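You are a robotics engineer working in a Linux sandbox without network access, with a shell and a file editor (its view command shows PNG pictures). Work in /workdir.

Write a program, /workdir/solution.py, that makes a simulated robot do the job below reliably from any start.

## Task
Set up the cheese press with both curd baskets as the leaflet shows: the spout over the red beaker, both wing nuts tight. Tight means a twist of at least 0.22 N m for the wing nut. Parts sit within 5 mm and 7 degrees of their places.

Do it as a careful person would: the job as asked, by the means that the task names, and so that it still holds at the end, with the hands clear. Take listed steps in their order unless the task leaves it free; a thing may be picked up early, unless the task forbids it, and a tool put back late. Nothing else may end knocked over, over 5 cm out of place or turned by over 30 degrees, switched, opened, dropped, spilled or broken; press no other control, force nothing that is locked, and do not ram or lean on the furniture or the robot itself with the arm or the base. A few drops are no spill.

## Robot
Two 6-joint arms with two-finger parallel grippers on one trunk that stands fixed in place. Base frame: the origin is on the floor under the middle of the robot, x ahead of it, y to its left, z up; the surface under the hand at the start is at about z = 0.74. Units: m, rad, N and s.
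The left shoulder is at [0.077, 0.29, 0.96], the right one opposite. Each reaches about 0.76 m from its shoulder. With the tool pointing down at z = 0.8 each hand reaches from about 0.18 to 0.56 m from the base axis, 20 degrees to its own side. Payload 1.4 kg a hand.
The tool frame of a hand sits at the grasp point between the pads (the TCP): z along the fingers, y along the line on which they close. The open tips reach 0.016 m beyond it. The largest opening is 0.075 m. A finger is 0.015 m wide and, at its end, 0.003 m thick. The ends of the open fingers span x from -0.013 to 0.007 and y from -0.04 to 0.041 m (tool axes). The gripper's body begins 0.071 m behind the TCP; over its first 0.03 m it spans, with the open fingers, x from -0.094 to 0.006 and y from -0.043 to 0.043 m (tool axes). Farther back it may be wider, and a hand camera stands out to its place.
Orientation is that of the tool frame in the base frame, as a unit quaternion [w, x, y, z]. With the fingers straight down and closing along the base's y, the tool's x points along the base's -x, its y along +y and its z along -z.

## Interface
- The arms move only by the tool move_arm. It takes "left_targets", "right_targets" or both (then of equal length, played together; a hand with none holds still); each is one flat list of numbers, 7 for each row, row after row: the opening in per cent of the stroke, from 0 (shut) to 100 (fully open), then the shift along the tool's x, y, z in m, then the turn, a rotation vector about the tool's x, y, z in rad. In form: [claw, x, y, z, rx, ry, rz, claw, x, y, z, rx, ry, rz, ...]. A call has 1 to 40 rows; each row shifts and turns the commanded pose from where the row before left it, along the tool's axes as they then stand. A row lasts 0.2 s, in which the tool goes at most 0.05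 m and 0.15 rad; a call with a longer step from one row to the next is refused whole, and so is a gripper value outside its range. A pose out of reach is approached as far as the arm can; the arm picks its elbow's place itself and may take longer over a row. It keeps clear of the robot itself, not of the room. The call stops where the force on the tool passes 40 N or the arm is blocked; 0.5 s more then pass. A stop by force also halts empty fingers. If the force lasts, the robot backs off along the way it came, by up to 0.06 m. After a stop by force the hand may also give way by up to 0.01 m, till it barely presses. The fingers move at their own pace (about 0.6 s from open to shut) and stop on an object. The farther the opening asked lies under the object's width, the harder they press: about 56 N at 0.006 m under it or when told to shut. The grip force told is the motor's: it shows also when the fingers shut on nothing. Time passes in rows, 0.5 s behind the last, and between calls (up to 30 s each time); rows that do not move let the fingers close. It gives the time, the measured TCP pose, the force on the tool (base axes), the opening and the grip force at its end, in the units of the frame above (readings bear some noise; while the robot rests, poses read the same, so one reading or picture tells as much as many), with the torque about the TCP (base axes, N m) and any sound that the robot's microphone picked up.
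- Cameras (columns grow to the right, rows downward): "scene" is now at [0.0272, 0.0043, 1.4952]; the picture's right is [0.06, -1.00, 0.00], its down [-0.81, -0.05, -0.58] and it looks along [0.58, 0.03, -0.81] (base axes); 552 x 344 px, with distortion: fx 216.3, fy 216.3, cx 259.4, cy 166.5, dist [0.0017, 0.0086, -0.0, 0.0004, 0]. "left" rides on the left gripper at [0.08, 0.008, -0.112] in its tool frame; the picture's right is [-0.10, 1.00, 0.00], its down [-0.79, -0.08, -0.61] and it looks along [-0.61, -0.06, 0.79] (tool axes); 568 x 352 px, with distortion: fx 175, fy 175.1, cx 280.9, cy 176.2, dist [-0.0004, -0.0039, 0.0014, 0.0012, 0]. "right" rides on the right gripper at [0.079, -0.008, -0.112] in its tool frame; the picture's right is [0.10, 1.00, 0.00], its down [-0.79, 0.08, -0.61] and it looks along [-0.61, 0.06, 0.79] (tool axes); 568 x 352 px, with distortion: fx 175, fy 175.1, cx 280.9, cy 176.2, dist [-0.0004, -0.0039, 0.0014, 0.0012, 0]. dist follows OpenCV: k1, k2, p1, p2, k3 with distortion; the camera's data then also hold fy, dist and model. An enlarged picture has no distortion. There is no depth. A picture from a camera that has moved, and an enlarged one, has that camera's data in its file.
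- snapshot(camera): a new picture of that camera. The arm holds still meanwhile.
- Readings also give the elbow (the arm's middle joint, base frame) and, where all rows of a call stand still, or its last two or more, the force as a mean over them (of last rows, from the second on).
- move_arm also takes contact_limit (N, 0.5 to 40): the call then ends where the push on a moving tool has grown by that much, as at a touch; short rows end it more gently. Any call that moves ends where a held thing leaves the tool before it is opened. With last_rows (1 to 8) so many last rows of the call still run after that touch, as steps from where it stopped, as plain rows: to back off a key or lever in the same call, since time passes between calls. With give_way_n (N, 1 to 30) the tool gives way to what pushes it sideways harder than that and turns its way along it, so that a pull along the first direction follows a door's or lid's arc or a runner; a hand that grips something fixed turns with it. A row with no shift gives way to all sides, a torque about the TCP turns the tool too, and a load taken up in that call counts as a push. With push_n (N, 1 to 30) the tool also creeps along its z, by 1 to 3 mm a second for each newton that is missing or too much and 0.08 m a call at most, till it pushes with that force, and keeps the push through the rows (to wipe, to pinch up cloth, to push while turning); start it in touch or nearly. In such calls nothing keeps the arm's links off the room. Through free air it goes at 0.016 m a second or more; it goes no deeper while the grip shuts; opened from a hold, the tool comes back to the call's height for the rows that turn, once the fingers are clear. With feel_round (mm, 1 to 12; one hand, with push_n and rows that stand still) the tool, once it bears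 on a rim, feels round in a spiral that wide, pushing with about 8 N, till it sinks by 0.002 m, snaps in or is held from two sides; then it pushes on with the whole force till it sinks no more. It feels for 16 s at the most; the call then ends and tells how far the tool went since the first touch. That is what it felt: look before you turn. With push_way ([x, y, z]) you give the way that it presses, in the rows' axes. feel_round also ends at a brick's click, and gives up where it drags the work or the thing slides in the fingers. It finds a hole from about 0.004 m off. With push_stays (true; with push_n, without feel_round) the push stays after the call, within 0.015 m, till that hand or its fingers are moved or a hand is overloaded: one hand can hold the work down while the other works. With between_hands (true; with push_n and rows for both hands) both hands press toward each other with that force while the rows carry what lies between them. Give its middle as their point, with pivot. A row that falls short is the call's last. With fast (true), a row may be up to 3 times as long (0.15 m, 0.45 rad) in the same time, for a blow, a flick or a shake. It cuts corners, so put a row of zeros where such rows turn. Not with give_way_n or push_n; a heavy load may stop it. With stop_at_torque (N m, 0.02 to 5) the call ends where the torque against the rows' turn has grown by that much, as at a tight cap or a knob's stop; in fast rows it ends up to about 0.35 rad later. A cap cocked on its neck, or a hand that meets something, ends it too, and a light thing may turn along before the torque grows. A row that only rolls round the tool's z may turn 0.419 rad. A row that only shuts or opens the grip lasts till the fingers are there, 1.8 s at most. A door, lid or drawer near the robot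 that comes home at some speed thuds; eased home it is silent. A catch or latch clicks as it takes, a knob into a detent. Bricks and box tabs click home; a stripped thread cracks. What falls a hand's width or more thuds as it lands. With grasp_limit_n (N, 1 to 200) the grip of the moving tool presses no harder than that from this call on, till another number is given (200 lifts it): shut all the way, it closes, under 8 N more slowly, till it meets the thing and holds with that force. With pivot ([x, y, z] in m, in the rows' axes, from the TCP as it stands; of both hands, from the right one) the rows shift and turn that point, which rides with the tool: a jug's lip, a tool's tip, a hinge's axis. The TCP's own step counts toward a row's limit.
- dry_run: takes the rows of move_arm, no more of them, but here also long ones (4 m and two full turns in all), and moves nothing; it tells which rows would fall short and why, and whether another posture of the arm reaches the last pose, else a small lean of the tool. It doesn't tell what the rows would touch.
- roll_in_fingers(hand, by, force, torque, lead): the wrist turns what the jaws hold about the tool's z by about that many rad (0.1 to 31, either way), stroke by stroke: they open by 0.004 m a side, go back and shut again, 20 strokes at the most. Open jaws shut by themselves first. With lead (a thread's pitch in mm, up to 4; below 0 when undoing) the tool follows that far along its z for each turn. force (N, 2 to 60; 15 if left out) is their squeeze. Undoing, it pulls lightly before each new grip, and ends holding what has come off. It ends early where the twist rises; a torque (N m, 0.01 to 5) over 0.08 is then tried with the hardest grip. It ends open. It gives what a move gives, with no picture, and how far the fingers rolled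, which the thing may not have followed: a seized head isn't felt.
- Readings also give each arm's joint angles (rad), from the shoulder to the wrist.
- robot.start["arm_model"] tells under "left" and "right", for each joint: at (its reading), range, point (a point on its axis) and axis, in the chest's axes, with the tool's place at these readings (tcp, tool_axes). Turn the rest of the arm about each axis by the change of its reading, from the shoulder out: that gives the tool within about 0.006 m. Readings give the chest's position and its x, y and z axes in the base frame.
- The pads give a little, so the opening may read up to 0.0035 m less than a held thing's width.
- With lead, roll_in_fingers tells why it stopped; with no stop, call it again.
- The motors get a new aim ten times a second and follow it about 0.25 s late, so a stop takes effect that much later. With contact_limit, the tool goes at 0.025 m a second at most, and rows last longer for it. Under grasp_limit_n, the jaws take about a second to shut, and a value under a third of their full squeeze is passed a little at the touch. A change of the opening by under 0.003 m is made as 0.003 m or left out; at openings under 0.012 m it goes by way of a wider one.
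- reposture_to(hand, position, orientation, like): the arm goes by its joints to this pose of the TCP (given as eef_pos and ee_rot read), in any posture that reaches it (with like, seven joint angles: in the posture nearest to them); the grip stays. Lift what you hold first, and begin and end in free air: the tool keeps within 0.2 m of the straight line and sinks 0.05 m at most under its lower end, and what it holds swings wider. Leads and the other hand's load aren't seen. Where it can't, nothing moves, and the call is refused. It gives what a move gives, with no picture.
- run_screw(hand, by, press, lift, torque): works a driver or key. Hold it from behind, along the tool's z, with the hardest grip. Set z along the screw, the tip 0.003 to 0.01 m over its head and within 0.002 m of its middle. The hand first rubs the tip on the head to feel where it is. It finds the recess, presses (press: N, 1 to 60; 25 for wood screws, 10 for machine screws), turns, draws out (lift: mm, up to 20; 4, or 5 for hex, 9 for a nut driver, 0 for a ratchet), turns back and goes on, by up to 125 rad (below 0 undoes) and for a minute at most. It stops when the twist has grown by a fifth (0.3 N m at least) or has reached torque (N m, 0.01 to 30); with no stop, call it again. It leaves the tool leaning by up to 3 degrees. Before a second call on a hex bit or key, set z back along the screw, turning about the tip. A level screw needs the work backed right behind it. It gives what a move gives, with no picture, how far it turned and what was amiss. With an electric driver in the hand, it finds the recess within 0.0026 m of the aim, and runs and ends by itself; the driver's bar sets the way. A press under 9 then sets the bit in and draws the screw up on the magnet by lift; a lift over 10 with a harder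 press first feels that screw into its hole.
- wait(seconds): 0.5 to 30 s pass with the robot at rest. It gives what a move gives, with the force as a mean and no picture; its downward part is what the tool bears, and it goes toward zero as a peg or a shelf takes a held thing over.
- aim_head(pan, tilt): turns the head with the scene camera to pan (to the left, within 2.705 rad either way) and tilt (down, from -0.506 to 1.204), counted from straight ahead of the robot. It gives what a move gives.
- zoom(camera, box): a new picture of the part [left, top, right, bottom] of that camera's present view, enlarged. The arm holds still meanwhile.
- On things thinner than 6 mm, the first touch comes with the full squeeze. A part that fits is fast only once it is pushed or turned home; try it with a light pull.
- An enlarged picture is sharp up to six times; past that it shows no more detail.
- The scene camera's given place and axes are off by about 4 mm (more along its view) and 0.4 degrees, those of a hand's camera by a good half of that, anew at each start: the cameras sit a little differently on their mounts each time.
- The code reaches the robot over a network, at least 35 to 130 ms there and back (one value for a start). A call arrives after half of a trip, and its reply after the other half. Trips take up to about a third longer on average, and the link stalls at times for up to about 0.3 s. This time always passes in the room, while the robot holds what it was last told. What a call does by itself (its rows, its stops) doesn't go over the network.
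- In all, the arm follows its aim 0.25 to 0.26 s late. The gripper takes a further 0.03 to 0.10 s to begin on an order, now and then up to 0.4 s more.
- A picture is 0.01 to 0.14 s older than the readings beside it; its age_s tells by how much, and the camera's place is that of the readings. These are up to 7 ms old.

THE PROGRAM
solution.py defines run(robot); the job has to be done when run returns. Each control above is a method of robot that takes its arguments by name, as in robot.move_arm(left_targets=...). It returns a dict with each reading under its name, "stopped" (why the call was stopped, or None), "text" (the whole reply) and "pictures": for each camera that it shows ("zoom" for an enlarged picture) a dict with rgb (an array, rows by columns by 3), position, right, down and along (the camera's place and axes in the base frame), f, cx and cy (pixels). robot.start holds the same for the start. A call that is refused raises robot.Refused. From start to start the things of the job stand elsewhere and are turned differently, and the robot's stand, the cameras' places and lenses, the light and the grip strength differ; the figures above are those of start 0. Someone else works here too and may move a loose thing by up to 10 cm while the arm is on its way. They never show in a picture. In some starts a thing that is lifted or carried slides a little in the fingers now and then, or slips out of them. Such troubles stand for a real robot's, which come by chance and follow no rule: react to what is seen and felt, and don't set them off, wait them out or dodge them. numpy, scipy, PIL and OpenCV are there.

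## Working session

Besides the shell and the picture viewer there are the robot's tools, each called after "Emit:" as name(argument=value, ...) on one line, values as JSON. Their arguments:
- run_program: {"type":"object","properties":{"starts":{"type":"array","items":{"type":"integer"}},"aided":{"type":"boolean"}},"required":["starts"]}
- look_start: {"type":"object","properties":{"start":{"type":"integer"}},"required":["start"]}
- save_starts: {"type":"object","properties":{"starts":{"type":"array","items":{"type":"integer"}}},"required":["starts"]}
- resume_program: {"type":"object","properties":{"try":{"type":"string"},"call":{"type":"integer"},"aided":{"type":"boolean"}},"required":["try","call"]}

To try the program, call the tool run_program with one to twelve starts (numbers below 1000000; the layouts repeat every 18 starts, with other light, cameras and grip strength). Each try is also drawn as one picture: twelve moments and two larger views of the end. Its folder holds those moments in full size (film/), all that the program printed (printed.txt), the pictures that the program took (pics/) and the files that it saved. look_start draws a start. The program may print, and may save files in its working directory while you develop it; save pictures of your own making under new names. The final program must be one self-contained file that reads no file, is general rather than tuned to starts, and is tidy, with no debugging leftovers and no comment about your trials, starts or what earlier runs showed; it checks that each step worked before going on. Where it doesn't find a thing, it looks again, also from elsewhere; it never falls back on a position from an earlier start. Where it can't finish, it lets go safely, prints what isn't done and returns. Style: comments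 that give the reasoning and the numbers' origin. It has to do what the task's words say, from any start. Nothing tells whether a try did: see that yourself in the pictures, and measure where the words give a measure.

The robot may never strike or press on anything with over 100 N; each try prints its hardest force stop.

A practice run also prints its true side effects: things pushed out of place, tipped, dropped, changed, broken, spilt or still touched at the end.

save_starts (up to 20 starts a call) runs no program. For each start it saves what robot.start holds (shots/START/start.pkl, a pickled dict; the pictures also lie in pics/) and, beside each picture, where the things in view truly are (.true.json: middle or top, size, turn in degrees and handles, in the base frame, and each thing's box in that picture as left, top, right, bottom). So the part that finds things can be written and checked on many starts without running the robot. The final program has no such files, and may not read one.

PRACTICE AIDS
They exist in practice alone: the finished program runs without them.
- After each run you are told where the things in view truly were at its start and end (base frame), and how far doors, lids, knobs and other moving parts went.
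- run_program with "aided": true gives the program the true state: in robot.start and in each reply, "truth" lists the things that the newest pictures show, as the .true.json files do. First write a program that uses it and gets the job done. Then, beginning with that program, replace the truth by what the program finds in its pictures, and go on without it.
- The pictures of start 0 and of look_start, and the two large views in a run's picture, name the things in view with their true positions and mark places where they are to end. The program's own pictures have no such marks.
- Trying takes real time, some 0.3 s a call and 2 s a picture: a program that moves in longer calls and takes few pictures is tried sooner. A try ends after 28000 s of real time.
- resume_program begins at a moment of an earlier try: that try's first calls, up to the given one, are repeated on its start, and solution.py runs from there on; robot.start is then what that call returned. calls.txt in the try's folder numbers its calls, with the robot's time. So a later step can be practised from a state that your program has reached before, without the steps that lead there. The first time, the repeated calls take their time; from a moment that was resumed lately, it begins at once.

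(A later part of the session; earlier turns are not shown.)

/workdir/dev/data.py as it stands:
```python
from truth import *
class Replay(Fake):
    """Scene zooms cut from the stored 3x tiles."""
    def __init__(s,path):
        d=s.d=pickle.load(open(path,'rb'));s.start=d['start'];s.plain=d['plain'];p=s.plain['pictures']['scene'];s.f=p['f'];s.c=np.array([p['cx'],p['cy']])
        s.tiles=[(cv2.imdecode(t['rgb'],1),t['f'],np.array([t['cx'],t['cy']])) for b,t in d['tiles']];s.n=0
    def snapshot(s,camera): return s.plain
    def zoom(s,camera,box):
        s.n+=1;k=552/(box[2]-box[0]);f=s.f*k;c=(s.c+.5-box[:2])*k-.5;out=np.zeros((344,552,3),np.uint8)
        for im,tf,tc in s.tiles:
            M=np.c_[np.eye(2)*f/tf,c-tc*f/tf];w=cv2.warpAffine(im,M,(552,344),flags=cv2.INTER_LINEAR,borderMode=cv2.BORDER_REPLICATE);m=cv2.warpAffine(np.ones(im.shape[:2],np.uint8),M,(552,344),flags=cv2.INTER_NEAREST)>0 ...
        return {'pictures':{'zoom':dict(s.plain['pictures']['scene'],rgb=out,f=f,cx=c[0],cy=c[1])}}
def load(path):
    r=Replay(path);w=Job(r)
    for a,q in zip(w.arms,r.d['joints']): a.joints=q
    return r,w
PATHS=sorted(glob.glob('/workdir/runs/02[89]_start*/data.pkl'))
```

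```bash
cd /workdir; cat src/s6x_search.py src/s7_grasps.py src/s8_swing.py
```

```text
# ---------------------------------------------------------------------------- search
# A part is first guessed by its tint, then proved by its edges in an enlarged picture.

# Each tint is log(red / green) and log(green / blue), less the blue table's, which takes out the
# light's colour.  The parts are of two woods.
BLUE, PALE, WOOD, BRASS, RED = range(5)
TINTS = [(BLUE, (0, 0)), (PALE, (0.22, 0.3)), (WOOD, (0.36, 0.56)), (WOOD, (0.53, 0.73)),
         (BRASS, (0.43, 1.1)), (RED, (0.8, 0.2))]
PROVED = 0.55   # the share of a part's edges that a search has to find


class Kind:
    """What to search for: so many of a model, of this tint, alike after a turn by period.

    rests are the ways that it may rest, and levels (mm) the heights that it may rest at.  It
    counts as found only if that much of it is in view that its turn is beyond doubt.
    """

    def __init__(self, model, count, tint, period, in_view=0.6, rests=(0,), levels=(0,)):
        self.model, self.count, self.tint, self.in_view = model, count, tint, in_view
        turns = spin(Z, np.arange(0, max(period, 1), 15) * DEG)
        poses = np.concatenate([turns @ spin(X, rest * DEG) for rest in rests])
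        foot = carry(poses, model.inside.mean(0)) * [1, 1, 0]
        foot[:, 2] = carry(poses, model.hull)[..., 2].min(1) * (tilt(poses) > 1)
        self.poses, self.levels = shift(-foot) @ poses, TABLE + np.multiply(levels, MM)
        self.spacing = np.clip(length(model.inside[:, :2]).max() / 10, 2 * MM, 10 * MM)


SMALL = (0, 8, 16, PLINTH)      # the table, the parts board, its rails, and the press's base
KINDS = [Kind(PRESS, 1, WOOD, 360), Kind(LEAFLET, 1, PALE, 360), Kind(BASKET, 2, PALE, 0),
         Kind(TRAY, 1, PALE, 360, in_view=0.95), Kind(PLATE, 1, PALE, 0), Kind(BAR, 1, WOOD, 180),
         Kind(FOLLOWER, 2, WOOD, 0), Kind(BOARD, 1, WOOD, 360), Kind(BEAKER, 1, RED, 0),
         Kind(WASHER, 2, PALE, 0, levels=SMALL),
         Kind(NUT, 2, BRASS, 360, in_view=0.8, rests=(0, 90), levels=SMALL)]


class Search:
    """Searches one camera's whole view."""

    def __init__(self, world, camera, zoom):
        self.world, self.camera = world, camera
        self.picture = camera.panorama(zoom)
        self.pose = camera.pose()
        logs = np.log(self.picture.smooth + 2)
        tints = logs[..., :2] - logs[..., 1:]
        bluish = tints[::4, ::4].reshape(-1, 2)
        tints -= np.median([(-0.15, -0.17), *bluish[bluish.sum(1) < -0.1]], 0)
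        nearest = np.argmin([length(tints - np.float32(tint)) for _, tint in TINTS], 0)
        self.tints = np.array([name for name, _ in TINTS], np.uint8)[nearest]
        blue = cv2.erode(np.uint8(self.tints == BLUE), np.ones((9, 9)))
        self.table = np.zeros_like(blue)
        if blue.any():
            cv2.fillConvexPoly(self.table, cv2.convexHull(cv2.findNonZero(blue)), 1)

    def tints_at(self, points):
        pixels = self.picture.project(carry(inverse(self.pose), points))
        pixels = np.rint(pixels).astype(int).clip(0, self.picture.size - 1)
        return self.tints[pixels[..., 1], pixels[..., 0]]

    def places(self, kind, level):
        """A grid's points at this level, where the picture shows the table or lies near the tint."""
        near = cv2.dilate(np.uint8(self.tints == kind.tint), np.ones((9, 9))) & self.table
        pixels = np.argwhere(near)[:, ::-1]
        rays = np.insert((pixels - self.picture.centre) / self.picture.f, 2, 1, 1)
        rays, eye = rays @ self.pose[:3, :3].T, self.pose[:3, 3]
        rays = rays[rays[:, 2] < -0.5]
        cells = np.rint((eye + rays * (level - eye[2]) / rays[:, 2:]) / kind.spacing)
        cells = np.unique(cells[:, 0] + 1j * cells[:, 1]) * kind.spacing
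        return np.stack([cells.real, cells.imag, np.full(len(cells), level)], 1)

    def guesses(self, kind):
        """Poses and their merits: the part shows its tint, and the table shows all round it."""
        model, eye = kind.model, self.pose[:3, 3]
        ring = model.middle + RANDOM.uniform(-1.6, 1.6, (2000, 3)) * model.radius
        ring = ring[abs(model.distance(ring) - 5 * kind.spacing) < 2 * kind.spacing]
        poses, merits = [np.zeros((0, 4, 4))], [[]]
        for level in kind.levels:
            places = self.places(kind, level)
            if level > TABLE:
                places = places[abs(self.world.clearance(places[:, None], 0, self.world.things))
                                < 1 * MM]
            for pose in kind.poses if len(places) else ():
                inner = self.tints_at(places[:, None] + carry(pose, model.inside)) == kind.tint
                fair = places[inner.mean(1) > 0.3]
                if not len(fair):
                    continue
                seen_from = carry(inverse(pose), eye - fair.mean(0))
                clear = ~model.hides(ring, seen_from) & ~model.hides(ring, 2 * ring.mean(0) - seen_from)
                outer = self.tints_at(fair[:, None] + carry(pose, ring[clear][:60]))
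                merits.append(inner.mean(1)[inner.mean(1) > 0.3] - 0.5 * (outer == kind.tint).mean(1)
                              - 0.2 * (outer != BLUE).mean(1))
                poses.append(shift(fair) @ pose)
        return np.concatenate(poses), np.concatenate(merits)

    def leads(self, kind):
        """For each likely place, best first: its best poses, one for each turn."""
        poses, merits = self.guesses(kind)
        order = np.argsort(-merits)[:min(20000, np.sum(merits > 0.15))]
        poses, merits = poses[order], merits[order]
        middles = carry(poses, kind.model.inside.mean(0))
        free = ((self.world.clearance(middles[:, None], 0, self.world.things) > 0)
                & ~self.world.hidden(middles + [0, 0, 5 * MM], self.pose[:3, 3], arms=()))
        poses, merits, middles = poses[free], merits[free], middles[free]
        leads, least = [], 0.5 * merits.max(initial=0)
        while len(poses) and merits[0] > least and len(leads) < kind.count + 3:
            apart = length(middles - middles[0]) / kind.spacing
            near = poses[apart < 4]
            firsts = np.unique(near[:, :3, :3].round(2) + 0, axis=0, return_index=True)[1]
            leads.append(near[np.sort(firsts)[:12]])
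            poses, merits, middles = (part[apart > 12] for part in (poses, merits, middles))
        return leads

    def find(self, kind):
        """Adds the missing parts of this kind to the world; returns the leads that are left."""
        world, trials = self.world, []
        for poses in self.leads(kind):
            thing = Thing(world.belief, kind.model, poses[0])
            pixels = self.camera.pixels(carry(poses[0], kind.model.hull * 1.3))
            picture = self.camera.enlarge(pixels.min(0) - 4, pixels.max(0) + 4)
            best = 0, poses[0]
            for pose in poses:
                thing.local = pose
                fit = world.fit(picture, thing, thing.rests(kind.spacing / MM + 1, 9))
                if fit and fit.score > best[0]:
                    best = fit.score, self.pose @ fit.pose
            thing.local = best[1]
            trials.append((best[0], world.outline(self.camera, thing)[1], thing, picture))
        left = []
        for score, in_view, thing, picture in sorted(trials, key=lambda trial: -trial[0]):
            if score > PROVED and in_view > kind.in_view and not left and world.lacks(kind):
                thing.loosen(thing.rests(10, 10))
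                world.things.append(thing)
                world.recognise(picture, thing)
            elif in_view <= kind.in_view:
                left.append(thing.pose())
        self.trials = trials
        return left


# ---------------------------------------------------------------------------- grasps
# A tool that points straight down reaches only 0.37 m at the rods' height, so every pinch comes
# in many leans about its closing line, which stays level.

LEANS = np.r_[-50:30:10, 30:61:5] * DEG
HOVER = 0.04    # the hand comes and goes by this much straight up


class Pinch:
    """A family of grasps on one kind of part, as tool poses in the part's axes.

    tools has one row for each turn that leaves the part looking the same, so a part taken by
    one entry of a column may be set down by any other.  widths (mm) bound the opening that
    tells of a good hold.  A scraping pinch first sets the fingertips on the table.
    """

    def __init__(self, model, tools, symmetry, widths, opening, force=200, burden=0, scrapes=False):
        self.widths, self.opening = np.multiply(widths, MM), opening * MM
        self.force, self.burden, self.scrapes = force, burden, scrapes
        balls = hand_balls(self.opening)
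        tools = tools.reshape(-1, 4, 4)
        free = [(model.distance(carry(tool, balls[:, :3])) - balls[:, 3]).min() > 1 * MM
                for tool in tools]
        self.tools = spin(Z, np.arange(symmetry) * 2 * np.pi / symmetry)[:, None] @ tools[free]

    def fits(self, width):
        return self.widths[0] < width < self.widths[1]


def pinches_at(places, floor, headings=(0,)):
    """Tool poses over the places (mm), with the fingers' lowest corner at the floor's height."""
    leaning = spin(Y, -LEANS) @ DOWN @ shift(-PAD)
    leaning = rise(floor * MM - carry(leaning, TIP_CORNERS)[..., 2].min(1)) @ leaning
    places = shift([(x * MM, y * MM, 0) for x, y in places])
    return places[:, None, None] @ spin(Z, np.multiply(headings, DEG))[:, None] @ leaning


def rim_pinch(model, radius, floor, symmetry=36, **options):
    tools = pinches_at([(0, radius)], floor, (0, 180))
    if symmetry == 1:
        tools = spin(Z, np.arange(0, 360, 10) * DEG)[:, None, None, None] @ tools
    return Pinch(model, tools, symmetry, (0.3, 8), 18, **options)


def all_round(height, line):
    """Tool poses all round a closing line at this height (mm) on the nut's axis.

    A nut that lies is pinched near whichever corner of the fingertips is then the lower one.
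    """
    tools = rise(height * MM) @ line @ spin(Y, np.arange(0, 360, 10) * DEG)[:, None]
    lower = tools[..., 1, 0] * np.sign(tools[..., 1, 2])    # the sine of the lean
    return tools @ shift(np.multiply.outer(np.interp(lower, [-0.3, 0, 0.3], [5, 0, -2]),
                                           [MM, 0, 0]) - [0, 0, 10 * MM])


ACROSS_WINGS, ALONG_THREAD = spin(Z, np.pi / 2), spin(X, np.array([[[90]], [[-90]]]) * DEG)
PINCHES = {
    BEAKER: [Pinch(BEAKER, pinches_at([(0, 0)], 16), 36, (39, 47), 60, force=15),
             rim_pinch(BEAKER, 21, 22, force=15, burden=0.5)],
    TRAY: [rim_pinch(TRAY, 53.7, 7, symmetry=1)],
    PLATE: [rim_pinch(PLATE, 53.7, 14)],
    BASKET: [rim_pinch(BASKET, 46, 36)],
    FOLLOWER: [Pinch(FOLLOWER, pinches_at([(0, 0)], 15), 36, (37, 46), 58)],
    BAR: [Pinch(BAR, pinches_at([(-x, 0), (x, 0)], 4), 2, (30, 37), 52, burden=(x / 45) ** 2)
          for x in (5, 20, 40, 60)],
    WASHER: [Pinch(WASHER, pinches_at([(0, 0)], -4), 36, (18, 26), 36, force=25),
             Pinch(WASHER, pinches_at([(0, 0)], 1.5), 36, (18, 26), 36, force=25, burden=3,
                   scrapes=True)],
    NUT: [Pinch(NUT, all_round(15.5, ACROSS_WINGS), 2, (38, 47), 58, force=35),
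          Pinch(NUT, all_round(10, ALONG_THREAD), 2, (8, 24), 42, force=35, burden=1)]}


def hand_room(world, arm, joints, opening, ignore):
    """The hand's clearance from all but one thing; negative where it would touch the table."""
    centres, radii = arm.balls(joints, opening)
    # The fingertips are placed to a millimetre; parts farther from them need more room.
    radii = radii + np.r_[(0.016 - hand_balls(0)[:, 2]) / 20, [0.01] * 10].clip(0, 0.01)
    room = np.full(len(joints), -1.0)
    above = (centres[..., 2] - radii).min(1) > TABLE
    room[above] = world.clearance(centres[above], radii,
                                  [thing for thing in world.things if thing is not ignore])
    return room


def hand_costs(world, arm, tools, opening, ignore, hover):
    """How awkward each tool pose is, from reach, room and lean; infinite where it will not do."""
    shape, tools = tools.shape[:-2], tools.reshape(-1, 4, 4)
    costs = np.full(len(tools), np.inf)
    joints = arm.solve(np.stack([tools, rise(hover) @ tools]))
    slack = leeway(joints).min(0)
    fit = np.flatnonzero(slack > 0.04)
    room = np.minimum(*(hand_room(world, arm, level[fit], opening, ignore) for level in joints))
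    lean = np.arccos(-tools[fit, 2, 2].clip(-1, 1))
    costs[fit] = np.where(room > 1 * MM, 0.06 / slack[fit] + 3 * MM / room.clip(1 * MM)
                          + lean ** 2 + (tools[fit, 2, 0] > 0.1) * 0.3, np.inf)
    return costs.reshape(shape)


class Station:
    """A pose of a part, with the best grasp of each column there, for both arms.

    The part may arrive tipped about the closing line by any of the tips, and turned about its
    own axis by any of the spins (degrees).
    """

    def __init__(self, world, thing, pose, hover=HOVER, tips=(0,), spins=(0,)):
        self.pose, self.costs, self.tools = pose, {}, {}
        tips = np.multiply(tips, DEG)[:, None, None]
        spins = spin(Z, np.multiply(spins, DEG))[:, None, None, None]
        for pinch in PINCHES[thing.model]:
            tipping = nudge(tips[..., None] * pinch.tools[..., :3, 1] @ np.eye(3, 6, 3))
            tools = spins @ tipping @ pinch.tools
            for arm in world.arms:
                costs = hand_costs(world, arm, pose @ tools, pinch.opening, thing, hover)
                costs = (costs + 10 * tips ** 2 + pinch.burden / 2).reshape(-1, costs.shape[-1])
                best = costs.argmin(0), np.arange(costs.shape[1])
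                self.costs[arm, pinch] = costs[best]
                self.tools[arm, pinch] = tools.reshape(*costs.shape, 4, 4)[best]


class Carry:
    """The cheapest way to take a part from one station to another in one grasp."""

    def __init__(self, start, end):
        totals = {key: start.costs[key] + end.costs[key] for key in start.costs}
        key = self.arm, self.pinch = min(totals, key=lambda key: totals[key].min())
        column = totals[key].argmin()
        self.cost, self.tool = totals[key][column], start.tools[key][column]
        self.turn = end.tools[key][column] @ inverse(self.tool)     # with which the part arrives
        self.origin = start.pose


HAND_OVER = 4   # the cost of one more grasp, on the scale of hand_costs


def next_station(start, end, spots):
    """The cost of the cheapest way from start to end by any of the spots, and its next station."""
    stations = [start, *spots, end]
    costs = np.array([np.concatenate(list(station.costs.values())) for station in stations])
    legs = np.array([(row + costs).min(1) for row in costs]) + HAND_OVER
    total, before = dijkstra(legs, indices=len(stations) - 1, return_predecessors=True)
    return total[0], stations[max(before[0], 0)]




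# ---------------------------------------------------------------------------- wing nuts
# The hand straddles the nut with its closing line level, shuts, and swings clockwise about the rod.
# It holds the nut either by the wings' tips or by the hub, where the wings lie between the
# fingers with 19 degrees of play.  Shut on wings that are 26 degrees or more ahead of the closing
# line, the fingers wedge them on into that hold.

PITCH = 1.25 * MM   # of an M8 thread
STRADDLE = 58 * MM
NOTCH = 5 * DEG     # a swing is planned in such steps


class Swing:
    """The widest swing of one hand about a nut.

    Far from the shoulder the wrist's ranges allow it only if the lean changes on the way.
    """

    def __init__(self, world, arm, nut):
        self.arm, self.nut = arm, nut
        bearing = np.arctan2(*(nut.pose() - arm.foot)[1::-1, 3])
        headings, leans = bearing - np.arange(-30, 31) * NOTCH, np.arange(17) * NOTCH
        tools = self.poses(headings[:, None], leans)
        costs = hand_costs(world, arm, tools, STRADDLE, nut, 0)
        costs[arm.solve(tools)[..., 2] < -0.72] = np.inf    # a swing overshoots at the elbow
        changes = np.abs(np.subtract.outer(leans, leans)) / NOTCH
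        tolls = np.where(changes < 2.5, 0.05 * changes ** 2, np.inf)
        best, paths = (0, []), [(0, [])] * len(leans)
        for row, gains in enumerate(1 - costs / 10):
            offers = np.array([worth for worth, _ in paths]) - tolls
            paths = [(offer.max() + gain, paths[offer.argmax()][1] + [(row, column)])
                     if gain > -np.inf else (0, [])
                     for column, (offer, gain) in enumerate(zip(offers, gains))]
            best = max(best, *paths)
        rows, columns = np.array(best[1] or [(0, 0)]).T
        # Half a turn brings the wings round to where they were, so more is of no use.
        count = min(len(rows), 35)
        window = np.convolve(costs[rows, columns], np.ones(count), 'valid')
        kept = slice(window.argmin(), window.argmin() + count)
        self.start, self.leans = headings[rows[kept][0]], leans[columns[kept]]
        self.span, self.cost = (count - 1) * NOTCH, window.min() / count

    def poses(self, headings, leans):
        """Tool poses with the fingers' lowest corner 3 mm over the washer, centred on the hub."""
        beyond = np.interp(leans, np.array([0, 30, 45, 65, 90]) * DEG, [-7.5, -3, 1, 8, 12])
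        above = np.interp(leans, np.array([60, 90]) * DEG, [3, 7])
        return (shift(self.nut.pose()[:3, 3]) @ spin(Z, headings)
                @ shift(np.stack([beyond, 0 * beyond, above], -1) * MM)
                @ spin(Y, -leans) @ DOWN @ shift(-TIP_CORNERS[0]))

    def tool(self, swung):
        """The tool's pose (or poses) after it has swung so far."""
        return self.poses(self.start - swung,
                          np.interp(swung, np.arange(len(self.leans)) * NOTCH, self.leans))

    def move(self, start, end):
        swung = np.linspace(start, end, int(abs(end - start) / NOTCH) + 2)[1:]
        self.arm.sweep(self.tool(swung), 12 * MM)

    def ahead(self, swung):
        """How far the wings are ahead of the closing line, from -12 to 168 degrees."""
        angle = self.start - swung + np.pi / 2 - heading(self.nut.pose())
        return (angle + 12 * DEG) % np.pi - 12 * DEG

    def bite(self):
        """How far the hand has to swing before it can get a hold of the nut."""
        ahead = self.ahead(0)
        return max(0, ahead - (5 if ahead < 30 * DEG else 100) * DEG)

    def twist(self):
        """The torque on the tool about the nut's axis, as the motors tell it."""
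        lever = self.arm.pose()[:3, 3] - self.nut.pose()[:3, 3]
        return self.arm.wrench[5] + np.cross(lever, self.arm.wrench[:3])[2]
```

```bash
cd /workdir; cat src/s9_job.py dev/hooks.py dev/plan_test.py dev/data.py dev/t17.py dev/lib.py dev/truth.py solution.py
```

```text
# ---------------------------------------------------------------------------- the job

class Seat:
    """Where a part is to go: a pose on the base, which is the press or the table.

    The part has a close fit from entry (mm) above it, and is let go at drop above it.  Inside a
    support it can only be play off that support's middle.  rods are those it goes down on.
    """

    def __init__(self, base, place, entry=3, support=None, play=None, drop=0, rods=(), **freedom):
        self.base, self.place, self.support, self.play = base, place, support, play
        self.entry, self.drop, self.rods, self.freedom = entry * MM, drop * MM, rods, freedom
        self.guides = [guide for guide in (support, base) if guide and guide.model is not CHASSIS]

    def pose(self):
        place = self.place.copy()
        if self.play:
            off = (inverse(self.base.pose()) @ self.support.pose())[:2, 3]
            place[:2, 3] = off * max(0, 1 - self.play * MM / (length(off) + 1e-9))
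        return self.base.pose() @ place

    def station(self, world, thing):
        station = Station(world, thing, rise(self.drop) @ self.pose(),
                          max(self.entry - self.drop + 0.018, 0.03), **self.freedom)
        station.seat = self
        return station

    def holds(self, thing):
        """Whether the part sits here, by 3.5 mm and 5 degrees of the task's 5 and 7."""
        off = inverse(self.base.pose() @ self.place) @ thing.pose()
        askew = abs(heading(off)) if thing.model is TRAY else 0
        return length(off[:3, 3]) < 3.5 * MM and max(tilt(off), askew) < 5 * DEG


# Aims (mm) for a part that catches: along the camera's sight, where it judges worst, and across.
RETRIES = [(0, 0), (1.2, 0), (-1.2, 0), (0, 0), (2.4, 0), (-2.4, 0), (0, 1.2), (0, -1.2)]


class Job(World):

    def park(self, arm):
        """Swings the arm out to its side, where it hides nothing on the table."""
        if travel_cost(arm.joints, parked(arm)) > 0.03:
            self.travel(arm, parked(arm))

    def unfold(self):
        """Raises both hands straight up, then parks them, before anything has been seen."""
        for arm in self.arms:
            raised = arm.joints - [0, 0.5, 0, 0, 0, 0]
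            for goal in (raised, np.r_[parked(arm)[0], raised[1:]], parked(arm)):
                arm.follow(np.linspace(arm.aim(), goal, 20)[1:], 40 * MM)

    def viewpoints(self, arm, point, distance, room, count=600):
        """Random postures in which the arm's camera looks at the point from about that far."""
        bearing = np.arctan2(*(point - arm.foot[:3, 3])[1::-1])
        tools = (spin(Z, bearing + RANDOM.normal(0, 0.6, count))
                 @ spin(Y, -RANDOM.uniform(-0.3, 0.8, count)) @ DOWN
                 @ spin(Z, RANDOM.normal(0, 0.6, count)))
        # The point is to lie in the picture's upper half, which the hand does not fill.
        sight = RANDOM.normal([0, -0.3, 1], [0.25, 0.15, 0], (count, 3))
        sight *= (distance * RANDOM.uniform(0.8, 1.25, count) / length(sight))[:, None]
        tools[:, :3, 3] = point - (tools @ arm.camera.local @ shift(sight))[:, :3, 3]
        joints = arm.solve(tools)
        joints = joints[leeway(joints) > 0.08]
        return joints[self.room(arm, joints, arm.opening) > room] if len(joints) else joints

    def calibrate(self, arm):
        """Learns the arm's errors by looking at the press from where they show most."""
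        here = arm.joints
        for view in range(6):
            choices = self.viewpoints(arm, carry(self.press.pose(), [0, 0, 0.08]), 0.32,
                                      0.049 if view < 2 else 0.035)[:40]
            worth = []
            for joints in choices:
                here, arm.joints = arm.joints, joints
                doubt = self.belief.doubt(arm.camera, self.press).diagonal()
                seen = self.outline(arm.camera, self.press)[1]
                arm.joints = here
                worth.append(np.sqrt(doubt[:3].sum() + 0.04 * doubt[3:].sum()) * seen ** 2
                             / (1 + travel_cost(here, joints)))
            self.travel(arm, choices[np.argmax(worth)])
            self.look(arm.camera, [self.press])

    def spots(self, thing, rested, count):
        """Seats on free table, among the places where parts have stood.

        The part stands upright there, or lies as it did when it rested in the given pose.
        """
        model, others = thing.model, [other for other in self.things if other is not thing]
        corners = self.ground[RANDOM.integers(len(self.ground), size=(20 * count, 3))]
        places = np.einsum('ni,nij->nj', RANDOM.dirichlet([1, 1, 1], len(corners)), corners)
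        poses = spin(Z, RANDOM.uniform(-np.pi, np.pi, len(places)))
        if tilt(rested) > 1:
            poses[::2] = poses[::2] @ rested
        poses[:, :3, 3] = places * [1, 1, 0]
        poses = rise(TABLE - carry(poses, model.hull)[..., 2].min(1)) @ poses
        shares = np.linspace(0, 1, 4)[:, None, None]
        points = (model.middle + shares * (model.hull - model.middle)).reshape(-1, 3)
        free = self.clearance(carry(poses, points), 0, others) > 0.025
        return [Seat(self.table, rise(-TABLE) @ pose) for pose in poses[free][:count]]

    def plan(self, things, seat):
        """Which of the parts to take, how, and whither: to the seat, or first to a spot."""
        spots = []
        for count in (0, 60, 120, 240):
            choices = []
            for thing in things:
                start = Station(self, thing, thing.level())
                spots = [spot.station(self, thing)
                         for spot in self.spots(thing, start.pose, count)] if count else []
                cost, station = next_station(start, seat.station(self, thing), spots)
                choices.append((cost, thing, start, station))
            cost, thing, start, station = min(choices, key=lambda choice: choice[0])
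            if cost < (np.inf if count else 2.5 * HAND_OVER):
                return thing, Carry(start, station), station.seat
        raise Trouble(f'neither arm can bring the {thing.model.name} to its place')

    def pick_up(self, thing, way):
        arm, name = way.arm, thing.model.name

        def tool(height):
            return rise(height) @ thing.level() @ way.tool

        self.park(self.arms[arm is self.arms[0]])
        arm.opening = way.pinch.opening
        self.travel(arm, tool(HOVER))
        for height in (HOVER, 0.022):
            arm.settle(tool(height), within=2 * MM)
            if not self.sees(arm.camera, thing):
                raise Trouble(f'the {name} is not where it was')
        arm.settle(tool(0.018), within=1 * MM)
        floor = -4 * MM if way.pinch.scrapes or thing.lies() else 0
        if arm.lower(tool(floor), stride=5 * MM) + floor > 3 * MM:
            raise Trouble(f'the fingers met something on their way round the {name}')
        arm.grip(0, grasp_limit_n=way.pinch.force)
        if not way.pinch.fits(arm.width):
            raise Trouble(f'the fingers missed the {name}')
        thing.put(arm, thing.pose(), thing.doubts(1.5, 1.5, 3, 3))
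        way.roll = inverse(thing.level()) @ thing.pose()
        arm.held, arm.way = thing, way
        arm.glide(rise(HOVER) @ arm.pose())
        self.look(arm.camera, [thing])

    def watch(self, arm, seat, cameras):
        """Looks at the held part together with what it has to fit."""
        thing = arm.held
        thing.loosen(thing.doubts(0.3, 0.3, 0.5, 0.3))
        for guide in seat.guides:   # the press creeps when it is touched
            guide.loosen(guide.doubts(0.2, 0.05, 0.05, 0.1))
        tips = [carry(self.press.pose(), [x * MM, 0, (ROD_TOP + 8) * MM]) for x in seat.rods]
        views = [tip + 0.03 * np.r_[np.eye(3), -np.eye(3)] for tip in tips] or [np.concatenate(
            [carry(pose, thing.model.hull) for pose in (thing.pose(), seat.pose())])]
        scores = [self.look(camera, [thing] + seat.guides, around=view)[0] or 0
                  for camera in cameras for view in views]
        if max(scores) < FOUND:
            raise Trouble(f'the {thing.model.name} is not seen in the hand')

    def set_down(self, arm, seat, turn):
        """Lines the held part up over its seat, lowers it, and lets go once it is seen there."""
        thing = arm.held

        def tool(height, aside=(0, 0)):
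            return shift([*aside, height]) @ seat.pose() @ turn @ arm.way.roll @ inverse(thing.local)

        self.travel(arm, tool(seat.entry + 0.022))
        arm.settle(tool(seat.entry + 0.02), thing.local[:3, 3], within=1.5 * MM)
        self.watch(arm, seat, [arm.camera, self.scene])
        for along, across in RETRIES:
            arm.settle(tool(seat.entry + 0.008), thing.local[:3, 3], within=1 * MM)
            self.watch(arm, seat, [arm.camera, self.scene])
            sight = thing.pose()[:3, 3] - arm.camera.pose()[:3, 3]
            aside = spin(Z, np.arctan2(sight[1], sight[0]))[:2, :2] @ [along * MM, across * MM]
            point = thing.local[:3, 3]
            arm.settle(tool(seat.entry + 0.004, aside), point, within=0.5 * MM)
            if seat.entry > 0.01 and arm.lower(tool(seat.entry - 4 * MM, aside), point,
                                               stride=1.5 * MM if seat.rods else 3 * MM) > 2 * MM:
                continue
            arm.lower(tool(seat.drop or -3 * MM), point, guided=bool(seat.rods))
            self.watch(arm, seat, [arm.camera])
            off = inverse(seat.pose() @ turn) @ thing.pose()
            if thing.pose()[2, 3] < seat.pose()[2, 3] + seat.drop + 3 * MM and (
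                    length(off[:2, 3]) < 4 * MM):
                return self.let_go(arm, seat)
        raise Trouble(f'the {thing.model.name} does not go into its place')

    def let_go(self, arm, seat):
        thing = arm.held
        arm.glide(rise(1 * MM) @ arm.pose())
        pose = thing.pose()
        arm.grip(arm.way.pinch.opening)
        arm.held = None
        if thing.lies():
            pose = rise(seat.pose()[2, 3] - pose[2, 3]) @ pose
        else:
            pose = upright(pose, seat.pose()[2, 3])
        doubt = thing.rests(2, 3) if seat.base is self.table else thing.doubts(1.5, 1.5, 1.5, 2)
        thing.put(seat.base, pose, doubt)
        arm.glide(rise(HOVER) @ arm.pose())
        return any([self.sees(camera, thing) for camera in (arm.camera, self.scene)])


def parked(arm):
    return np.array([1.5 * arm.sign, 0, -0.1, -0.3, 0, 0])
"""Development harness: call counting, logging of fits, checkpoints."""
from truth import *
import lib,time,os,functools,traceback
class Proxy:
    def __init__(s,robot): s._r=robot;s.n=0;s.start=robot.start;s.Refused=robot.Refused;s.last=robot.start;s.clock=robot.start['clock']
    def __getattr__(s,k):
        if k.startswith('_'): raise AttributeError(k)
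        f=getattr(s._r,k)
        def g(**kw):
            r=f(**kw);s.n+=1;s.last=r;s.clock=r.get('clock',s.clock)
            if 'left_eef_pos' in r: s.reading=r
            for line in r.get('text','').splitlines():
                if any(w in line.lower() for w in('sound','heard','thud','click','crack')): say('SOUND',line)
            return r
        return g
    def __getstate__(s): return {'n':s.n}
    def __setstate__(s,d): s.__dict__.update(d)
G={'log':open('log.txt','a') if 'runs' in os.getcwd() else None,'t0':time.time(),'k':0,'fits':[]}
def say(*a): print(f"[{G['robot'].n:4d} {G['robot'].clock:5.0f}s {time.time()-G['t0']:4.0f}]",*a,file=G['log'],flush=True)
def mm(v): return np.round(np.asarray(v)*1e3,1)
def md(g): return f'{mm(g[:3])} {np.degrees(g[3:]).round(1)}'
def overlay(pic,fits):
    im=pic.rgb.copy()
    for f in fits:
        for T,c in((f.expected,(255,0,255)),(f.pose,(0,255,0))):
            for u in pic.project(carry(T,f.points))[::1 if c[1] else 3]: cv2.circle(im,tuple((u*16).astype(int)),12,c,-1,cv2.LINE_AA,4)
    return im
_fit=World.fit
def fit(self,pic,thing,*jolt):
    f=_fit(self,pic,thing,*jolt)
    if jolt and f.score<pic.fits[-1].score+.06: return f
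    if not hasattr(pic,'k'): G['k']+=1;pic.k=G['k'];pic.fits=[]
    if f is None: say('  fit',pic.k,pic.camera.name,thing.model.name,'not in view');return f
    g=gap(f.expected,f.pose);pic.fits.append(f);R=thing.pose()[:3,:3]
    say(f'  {"JOLT" if jolt else "fit"} {pic.k} {pic.camera.name} {thing.model.name} n={len(f.points)} sc={f.score:.2f} d={md(np.r_[R@g[:3],R@g[3:]])} chi={np.sqrt(g@f.prior@g):.1f} sig={mm(np.sqrt(f.doubt.diagonal()[:3]))}')
    os.makedirs('fits',exist_ok=True);cv2.imwrite(f'fits/{pic.k:03d}.jpg',overlay(pic,pic.fits)[...,::-1])
    pickle.dump(dict(png=cv2.imencode('.png',pic.rgb)[1],f=pic.f,centre=pic.centre,cam=pic.camera.name,model=thing.model.name,expected=f.expected,pose=f.pose,doubt=f.doubt,outline=(f.points,f.tangents,f.edges),score=f.score,campose=pic.camera.pose(),mount=pic.camera.local,joints=[a.joints for a in self.arms],widths=[a.width for a in self.arms],truth=G['robot'].last.get('truth')),open(f'fits/{pic.k:03d}_{len(pic.fits)}.pkl','wb'))
    return f
World.fit=fit
def wrap(cls,name,fmt):
    f=getattr(cls,name)
    @functools.wraps(f)
    def g(self,*a,**k):
        r=f(self,*a,**k);say(name,fmt(self,r,*a,**k));return r
    setattr(cls,name,g)
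wrap(Arm,'settle',lambda s,r,tool,point=PAD,**k:f'{s.side} miss {mm(s.miss(tool,point))} {np.degrees(length(gap(s.pose(),tool)[3:])):.2f}')
wrap(Arm,'lower',lambda s,r,tool,point=PAD,**k:f'{s.side} above {mm(r)} miss {mm(s.miss(tool,point))} F {G["robot"].last[s.side+"_force"]}')
wrap(Arm,'steer',lambda s,r,tool,point,onward=0,free=0:f'      miss {mm(s.miss(rise(onward)@tool,point))} rot {np.degrees(gap(s.pose(),tool)[3:]).round(2)} lead {mm(s.lead[:3])}')
wrap(Arm,'grip',lambda s,r,o,**k:f'{s.side} {mm(o)} -> {mm(s.width)} {s.squeeze}N')
wrap(World,'travel',lambda s,r,arm,goal:f'{arm.side} to {arm.pose()[:3,3].round(3)} q {arm.joints.round(2)}')
def calib(job):
    for a in job.arms: say(a.side,'dq',np.degrees(a.offset).round(1),'sag',mm(a.sag),'foot',mm(a.foot_error),'cam',md(gap(a.camera.mount,a.camera.local)))
def compare(job,only=None):
    G['robot'].snapshot(camera='scene')
    for t in G['robot'].last.get('truth',[]):
        m=NAMES[t['name']]
        if only is not None and m is not only.model or not job.all(m): continue
        th=min(job.all(m),key=lambda th:length(carry(th.pose(),m.middle)-t['centre']))
        if only in(None,th): say('  truth',m.name,'est-true',mm(carry(th.pose(),m.middle)-t['centre']),'true',t['centre'],'tilt',t['tilt'],'est',np.degrees(tilt(th.pose())).round(1),'yaw',t['yaw'])
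def checkpoint(job,name):
    pickle.dump(job,open(f'{name}.pkl','wb'));say('CHECKPOINT',name,'call',job.robot.n)
for _cls in (Model,Pinch):
    def _red(self): 
        for k,v in vars(lib).items():
            if v is self: return (_get,(k,))
        for m,ps in PINCHES.items():
            if self in ps: return (_pinch,(m,ps.index(self)))
    _cls.__reduce__=_red
def _get(k): return getattr(lib,k)
def _pinch(m,i): return PINCHES[m][i]
def begin(robot):
    G['robot']=Proxy(robot);return G['robot']
def resume(robot,path):
    job=pickle.load(open(path,'rb'));n=job.robot.n;job.robot.__init__(robot);job.robot.n=n;G['robot']=job.robot
    for a in job.arms: a.offset,a.sag,a.foot_error,a.play=np.split(a.errors,[6,11,14])
    return job
def seed_from_truth(job,start):
    rng=np.random.default_rng(start)
    for t in layout(start):
        m,T=true_pose(t);rnd=m in(BEAKER,PLATE,BASKET,FOLLOWER,WASHER)
        th=job.add(m,T);th.loosen(th.rests(2,1.5))
    job.press=job.all(PRESS)[0];job.ground=np.array([t.pose()[:3,3] for t in job.things[1:] if t.model is not LEAFLET])
def which(robot): return int(os.getcwd().split('start')[-1].split('_')[0])

_send=Arm.send
def send(self,joints,**k):
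    try: return _send(self,joints,**k)
    finally:
        r=G['robot'].last
        if G['log']: pickle.dump(dict(n=G['robot'].n,side=self.side,cmd=joints_for(self.foot,self.command),q=self.joints.copy(),held=self.held and self.held.model.name,droop=self.droop(self.joints),mass=self.held and self.held.model.mass,F=r.get(self.side+'_force'),M=r.get(self.side+'_moment'),w=self.width),open('sends.pkl','ab'))
Arm.send=send
def sends(path):
    f=open(path,'rb');out=[]
    while True:
        try: out.append(pickle.load(f))
        except EOFError: return out

def truths(job,names=('wing nut',)):
    r=G['robot'].snapshot(camera='scene')
    for t in r.get('truth',[]):
        if t['name'] in names: say('  TRUTH',{k:v for k,v in t.items() if k not in('box','size','name')})
def shot(job,name,arm,point,r=.04):
    ims=[]
    for cam in (arm.camera,job.scene):
        px=cam.pixels(point+r*np.r_[np.eye(3),-np.eye(3)]);ims.append(cv2.resize(cam.enlarge(px.min(0),px.max(0)).rgb,(568,352)))
    cv2.imwrite(f'shot_{name}.jpg',np.vstack(ims)[...,::-1])
def state(arm,tag=''):
    r=G['robot'].reading;T=arm.pose();A=arm.links(arm.aim())[-1];g=gap(T,A);R=T[:3,:3]
    say(tag,'pad',mm(carry(T,PAD)),'lag',md(np.r_[R@g[:3],R@g[3:]]),'F',r[arm.side+'_force'],'M',r[arm.side+'_moment'],'w',mm(arm.width),'held',mm(arm.held.pose()[:3,3]) if arm.held else '')
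from truth import *
import time,sys
def seats(press):
    def S(x,y,z,*a,**k): return Seat(press,shift(np.array([x,y,z])*MM),*a,**k)
    return [(BEAKER,S(0,RING_Y,22,3)),(TRAY,S(0,0,58,7)),(BASKET,S(0,0,62,14)),(FOLLOWER,S(0,0,90,24)),(PLATE,S(0,0,115,7)),(BASKET,S(0,0,126,14)),(FOLLOWER,S(0,0,154,24)),(BAR,S(0,0,186,37)),
     *[(WASHER,S(x,0,204,19,drop=7,tips=(0,-10,10,-20,20))) for x in(88,-88)],*[(NUT,S(x,0,212,11,spins=range(0,180,15))) for x in(88,-88)]]
if __name__=='__main__':
  for i in map(int,sys.argv[1:]) if sys.argv[1:] else range(18):
    t0=time.time();w=Job(Fake(i))
    for t in layout(i): w.add(*true_pose(t))
    w.press=w.all(PRESS)[0];w.ground=np.array([t.pose()[:3,3] for t in w.things[1:] if t.model is not LEAFLET]);done=[];out=[]
    for m,seat in seats(w.press):
        things=[t for t in w.all(m) if t not in done];legs=[]
        for leg in range(5):
            try: th,c,to=w.plan(things,seat)
            except Trouble: legs.append('FAIL');break
            lean=lambda T:f'{np.degrees(np.arcsin(-T[2,0])):.0f}'
            legs.append(f"{c.arm.side[0]}{PINCHES[m].index(c.pinch)}/{c.cost:.1f}/{lean(th.pose()@c.tool)}>{lean(to.pose()@c.turn@c.tool)}")
            th.local=to.pose()@(c.turn if m is not WASHER else np.eye(4));things=[th]
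            if to is seat: break
        done.append(th)
        if len(legs)>1 or c.cost>3 or 'FAIL' in legs: out.append(m.name[:3]+':'+'+'.join(legs))
    print(i,' '.join(out),'%.0fs'%(time.time()-t0),flush=True)
from truth import *
class Replay(Fake):
    """Scene zooms cut from the stored 3x tiles."""
        d=s.d=pickle.load(open(path,'rb'));s.start=d['start'];s.plain=d['plain'];p=s.plain['pictures']['scene'];s.f=p['f'];s.c=np.array([p['cx'],p['cy']])
        s.tiles=[(cv2.imdecode(t['rgb'],1),t['f'],np.array([t['cx'],t['cy']])) for b,t in d['tiles']];s.n=0
    def snapshot(s,camera): return s.plain
    def zoom(s,camera,box):
        s.n+=1;k=552/(box[2]-box[0]);f=s.f*k;c=(s.c+.5-box[:2])*k-.5;out=np.zeros((344,552,3),np.uint8)
        for im,tf,tc in s.tiles:
            M=np.c_[np.eye(2)*f/tf,c-tc*f/tf];w=cv2.warpAffine(im,M,(552,344),flags=cv2.INTER_LINEAR,borderMode=cv2.BORDER_REPLICATE);m=cv2.warpAffine(np.ones(im.shape[:2],np.uint8),M,(552,344),flags=cv2.INTER_NEAREST)>0;out[m]=w[m]
        return {'pictures':{'zoom':dict(s.plain['pictures']['scene'],rgb=out,f=f,cx=c[0],cy=c[1])}}
def load(path):
    r=Replay(path);w=Job(r)
    for a,q in zip(w.arms,r.d['joints']): a.joints=q
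    return r,w
PATHS=sorted(glob.glob('/workdir/runs/02[89]_start*/data.pkl'))
from data import *
import time,sys
for p in PATHS:
    if sys.argv[1:] and p[-11:-9] not in sys.argv[1:]: continue
    r,w=load(p);t0=time.time();s=Search(w,w.scene,3);out=[]
    for k in KINDS:
        t1=time.time();left=s.find(k);T=[true_pose(t)[1] for t in r.d['truth'] if NAMES[t['name']] is k.model];err=[]
        for th in w.all(k.model):
            if T:
                g=min([gap(x,th.pose()) for x in T],key=lambda g:length(g[:3]));a=0 if k.model.round else wrapped(length(g[3:]),np.pi if k.model in(BAR,NUT) else 2*np.pi)
                if length(g[:3])>.015 or abs(a)>.1: err.append(f'ERR{length(g[:3])*1e3:.0f}/{a/DEG:.0f}')
        out.append(k.model.name[:4]+':'+','.join(f'{t[0]*100:.0f}'+('*' if t[2] in w.things else '')+(f'v{t[1]*100:.0f}' if t[1]<.95 else '') for t in s.trials)+''.join(err)+('!MISS' if w.lacks(k) else '')+(f'({time.time()-t1:.0f}s)' if time.time()-t1>4 else ''))
    print(p[-11:-9],' '.join(out),'%.0fs'%(time.time()-t0),r.n,flush=True)
    im=s.picture.rgb.copy()
    for th in w.things[1:]:
        for u in s.picture.project(carry(inverse(w.scene.pose())@th.pose(),w.outline(w.scene,th,s.picture)[0][0])): cv2.circle(im,tuple(u.astype(int)),1,(0,255,0),-1)
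    cv2.imwrite(f'/tmp/det{p[-11:-9]}.jpg',im[...,::-1]);cv2.imwrite(f'/tmp/tint{p[-11:-9]}.png',np.array([(160,60,0),(230,230,230),(60,140,220),(0,255,255),(0,0,255)],np.uint8)[s.tints]//(2-s.table[...,None]))
"""The sources as one module, with true line numbers."""
import glob as _glob
for _f in sorted(_glob.glob('/workdir/src/s*.py')): exec(compile(open(_f).read(),_f,'exec'))
np.set_printoptions(suppress=True,linewidth=200,precision=4)
from lib import *
import json,glob,pickle
NAMES={'press base':PRESS,'whey beaker':BEAKER,'spouted tray':TRAY,'drip plate':PLATE,'curd basket':BASKET,'wooden follower':FOLLOWER,'press bar':BAR,'steel washer':WASHER,'wing nut':NUT,'parts board':BOARD,'leaflet':LEAFLET}
def true_pose(t):
    m=NAMES[t['name']];R=spin(Z,t['yaw']*DEG)
    if m is NUT and t['tilt']>45: R=R@spin(X,np.pi/2)
    mid=m.middle.copy()
    if m is LEAFLET: R=R@spin(Z,np.pi)
    T=shift(t['centre'])@R@shift(-mid)
    if abs(T[2,3]-TABLE)<.0015: T[2,3]=TABLE
    return m,T
def layout(i):
    T={}
    for f in sorted(glob.glob(f'/workdir/shots/{i%18}/pics/*.true.json')):
        for t in json.load(open(f))['things']: T[(t['name'],tuple(t['centre']))]=t
    return list(T.values())
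class Fake:
    Refused=ValueError
    def __init__(s,i): s.start=pickle.load(open(f'/workdir/shots/{i}/start.pkl','rb'))
    def aim_head(s,**k): pass
    def snapshot(s,camera): return s.start
import sys;sys.path.insert(0,'/workdir/dev')
from hooks import *
def run(robot):
    robot=begin(robot);job=Job(robot);job.unfold();c=job.scene;out=[]
    r=robot.snapshot(camera='scene');truth=r['truth']
    for box in [[0,0,552,344]]+[[x,y,x+184,y+115] for y in (57,143,229) for x in (10,126,242,358)]:
        d=robot.zoom(camera='scene',box=box)['pictures']['zoom'];d=dict(d);d['rgb']=cv2.imencode('.png',d['rgb'])[1];out.append((box,d))
    pickle.dump(dict(start=robot.start,plain=r,tiles=out,truth=truth,joints=[a.joints for a in job.arms]),open('data.pkl','wb'))
```

```bash
cd /workdir; (timeout 560 python dev/t17.py 18 19 20 23 26 > /tmp/a.txt 2>&1 &) ; timeout 560 python dev/t17.py 28 31 32 35 > /tmp/b.txt 2>&1; sleep 45; cat /tmp/a.txt /tmp/b.txt
```

```text
18 pres:80* leaf:66*,40,39,23v54(5s) bask:26,84*,86*,37,23 tray:67,77*ERR6/129(4s) drip:81*,78 bar:94*,43 foll:74*,69*,16v94,16,11v88 part:61*,14v52,14v69,54v52(5s) beak:21v71!MISS wash:94*,86*,54v62,0v41,34v62 wing:69*v86,64* 24s 42
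19 pres:79* leaf:69*,51,38,54(5s) bask:85*,89*,27,37,21 tray:61,77*,35v86,28v88(5s) drip:83,83*,31,25v78ERR216/0 bar:96*,39 foll:75*,72*,16,15,33 part:74*,16v56,16v53,65v73(5s) beak:81* wash:94*,27,38,27,45!MISS wing:74*,81* 27s 46
20 pres:77*,36v90,36v77,55(6s) leaf:53v90,38v88,82*,39(7s) bask:34,84*,33,84*,20 tray:57,79v93,19,18!MISS(10s) drip:77,82*,17,25v55ERR168/0 bar:93*,38v57,50,34 foll:71*,75*,16,19,15 part:63*,40,30,42(5s) beak:83*,15,11v89,22 wash:19,44v81,35v69,39v94,33!MISS(5s) wing:61*,51v50!MISS 45s 54
23 pres:83*,27v89,25v91,23v86(6s) leaf:56v78,54v78,38,64*(6s) bask:31,21,66*,71*,17v63 tray:65*,54,16,18(8s) drip:84*,56,11,13ERR242/0 bar:90*,45,73v58,34 foll:63*,61*,12,15,18 part:86v54,30,37,68!MISS beak:78*,12,19,9 wash:35,38v44,71*,40v56,29ERR27/0!MISS wing:60*,56* 34s 54
26 pres:79*,20v72 leaf:78*,51,39,36v85 bask:35,30,87*,84*,21 tray:55,68* drip:79,83*ERR283/0 bar:87*,36,37ERR15/-1 foll:65*,74*,18,21,18 part:65*,55v65,20v74,20v60 beak:84* wash:94*,35v62,40v84,91*,47v41 wing:69,72v74!MISS 14s 44
28 pres:79*,22v79,18v75(4s) leaf:55v58,54v79,51v79,41v79!MISS(5s) bask:26,88*,88*,40,26 tray:78v94,82*,34,15ERR5/151(10s) drip:86*,77,10v90,31 bar:76*,32,42,30 foll:71*,77*,15,34,12 part:70*,30,28v49,32(5s) beak:88*,14,19,24 wash:93*,85v50,39,27,25!MISS(6s) wing:66*!MISS 42s 52
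31 pres:80* leaf:74*,48,44,38v95(5s) bask:31,32,72*,82*,21 tray:72*,63 drip:79*,73,28v56ERR236/0 bar:95*,37,28,20v65 foll:48,51,18,15,18!MISS part:70*,17,17,53v67(4s) beak:84* wash:89*,55v12,51v69,46v66,48v34!MISS wing:78*,71* 27s 45
32 pres:75*,20v76 leaf:47,80*,42,41 bask:79*,27,29,84*,21 tray:63,79*,50v52,35v34 drip:77,83*ERR228/0 bar:95*,28,38v74,34 foll:60*,64*,17,18,16v93 part:65*,26v69,61v69,18v51(4s) beak:79* wash:91*,93*,36v62,45v94,52v31 wing:67*,66* 26s 47
35 pres:72* leaf:74*,49,42,45(4s) bask:32,34,80*,83*,34v54 tray:60,70*,39v38 drip:77,86*ERR213/0 bar:94*,34,57 foll:68*,67*,19v92,15,17 part:68*,17v58,66v78,17v56(4s) beak:78*v82 wash:35,33v91,46v0,24,42v72!MISS wing:73*,69v16!MISS 22s 44
```

```bash
cd /workdir; rm -f view/*; python - <<'E'
import cv2,numpy as np
for a,b in (('19','20'),('23','31'),('35','28')):
    ims=[cv2.imread(f'/tmp/det{n}.jpg')[150:1032,:1560] for n in (a,b)]
    cv2.imwrite(f'view/d{a}{b}.jpg',np.vstack(ims))
E
```

```text
(no output)
```

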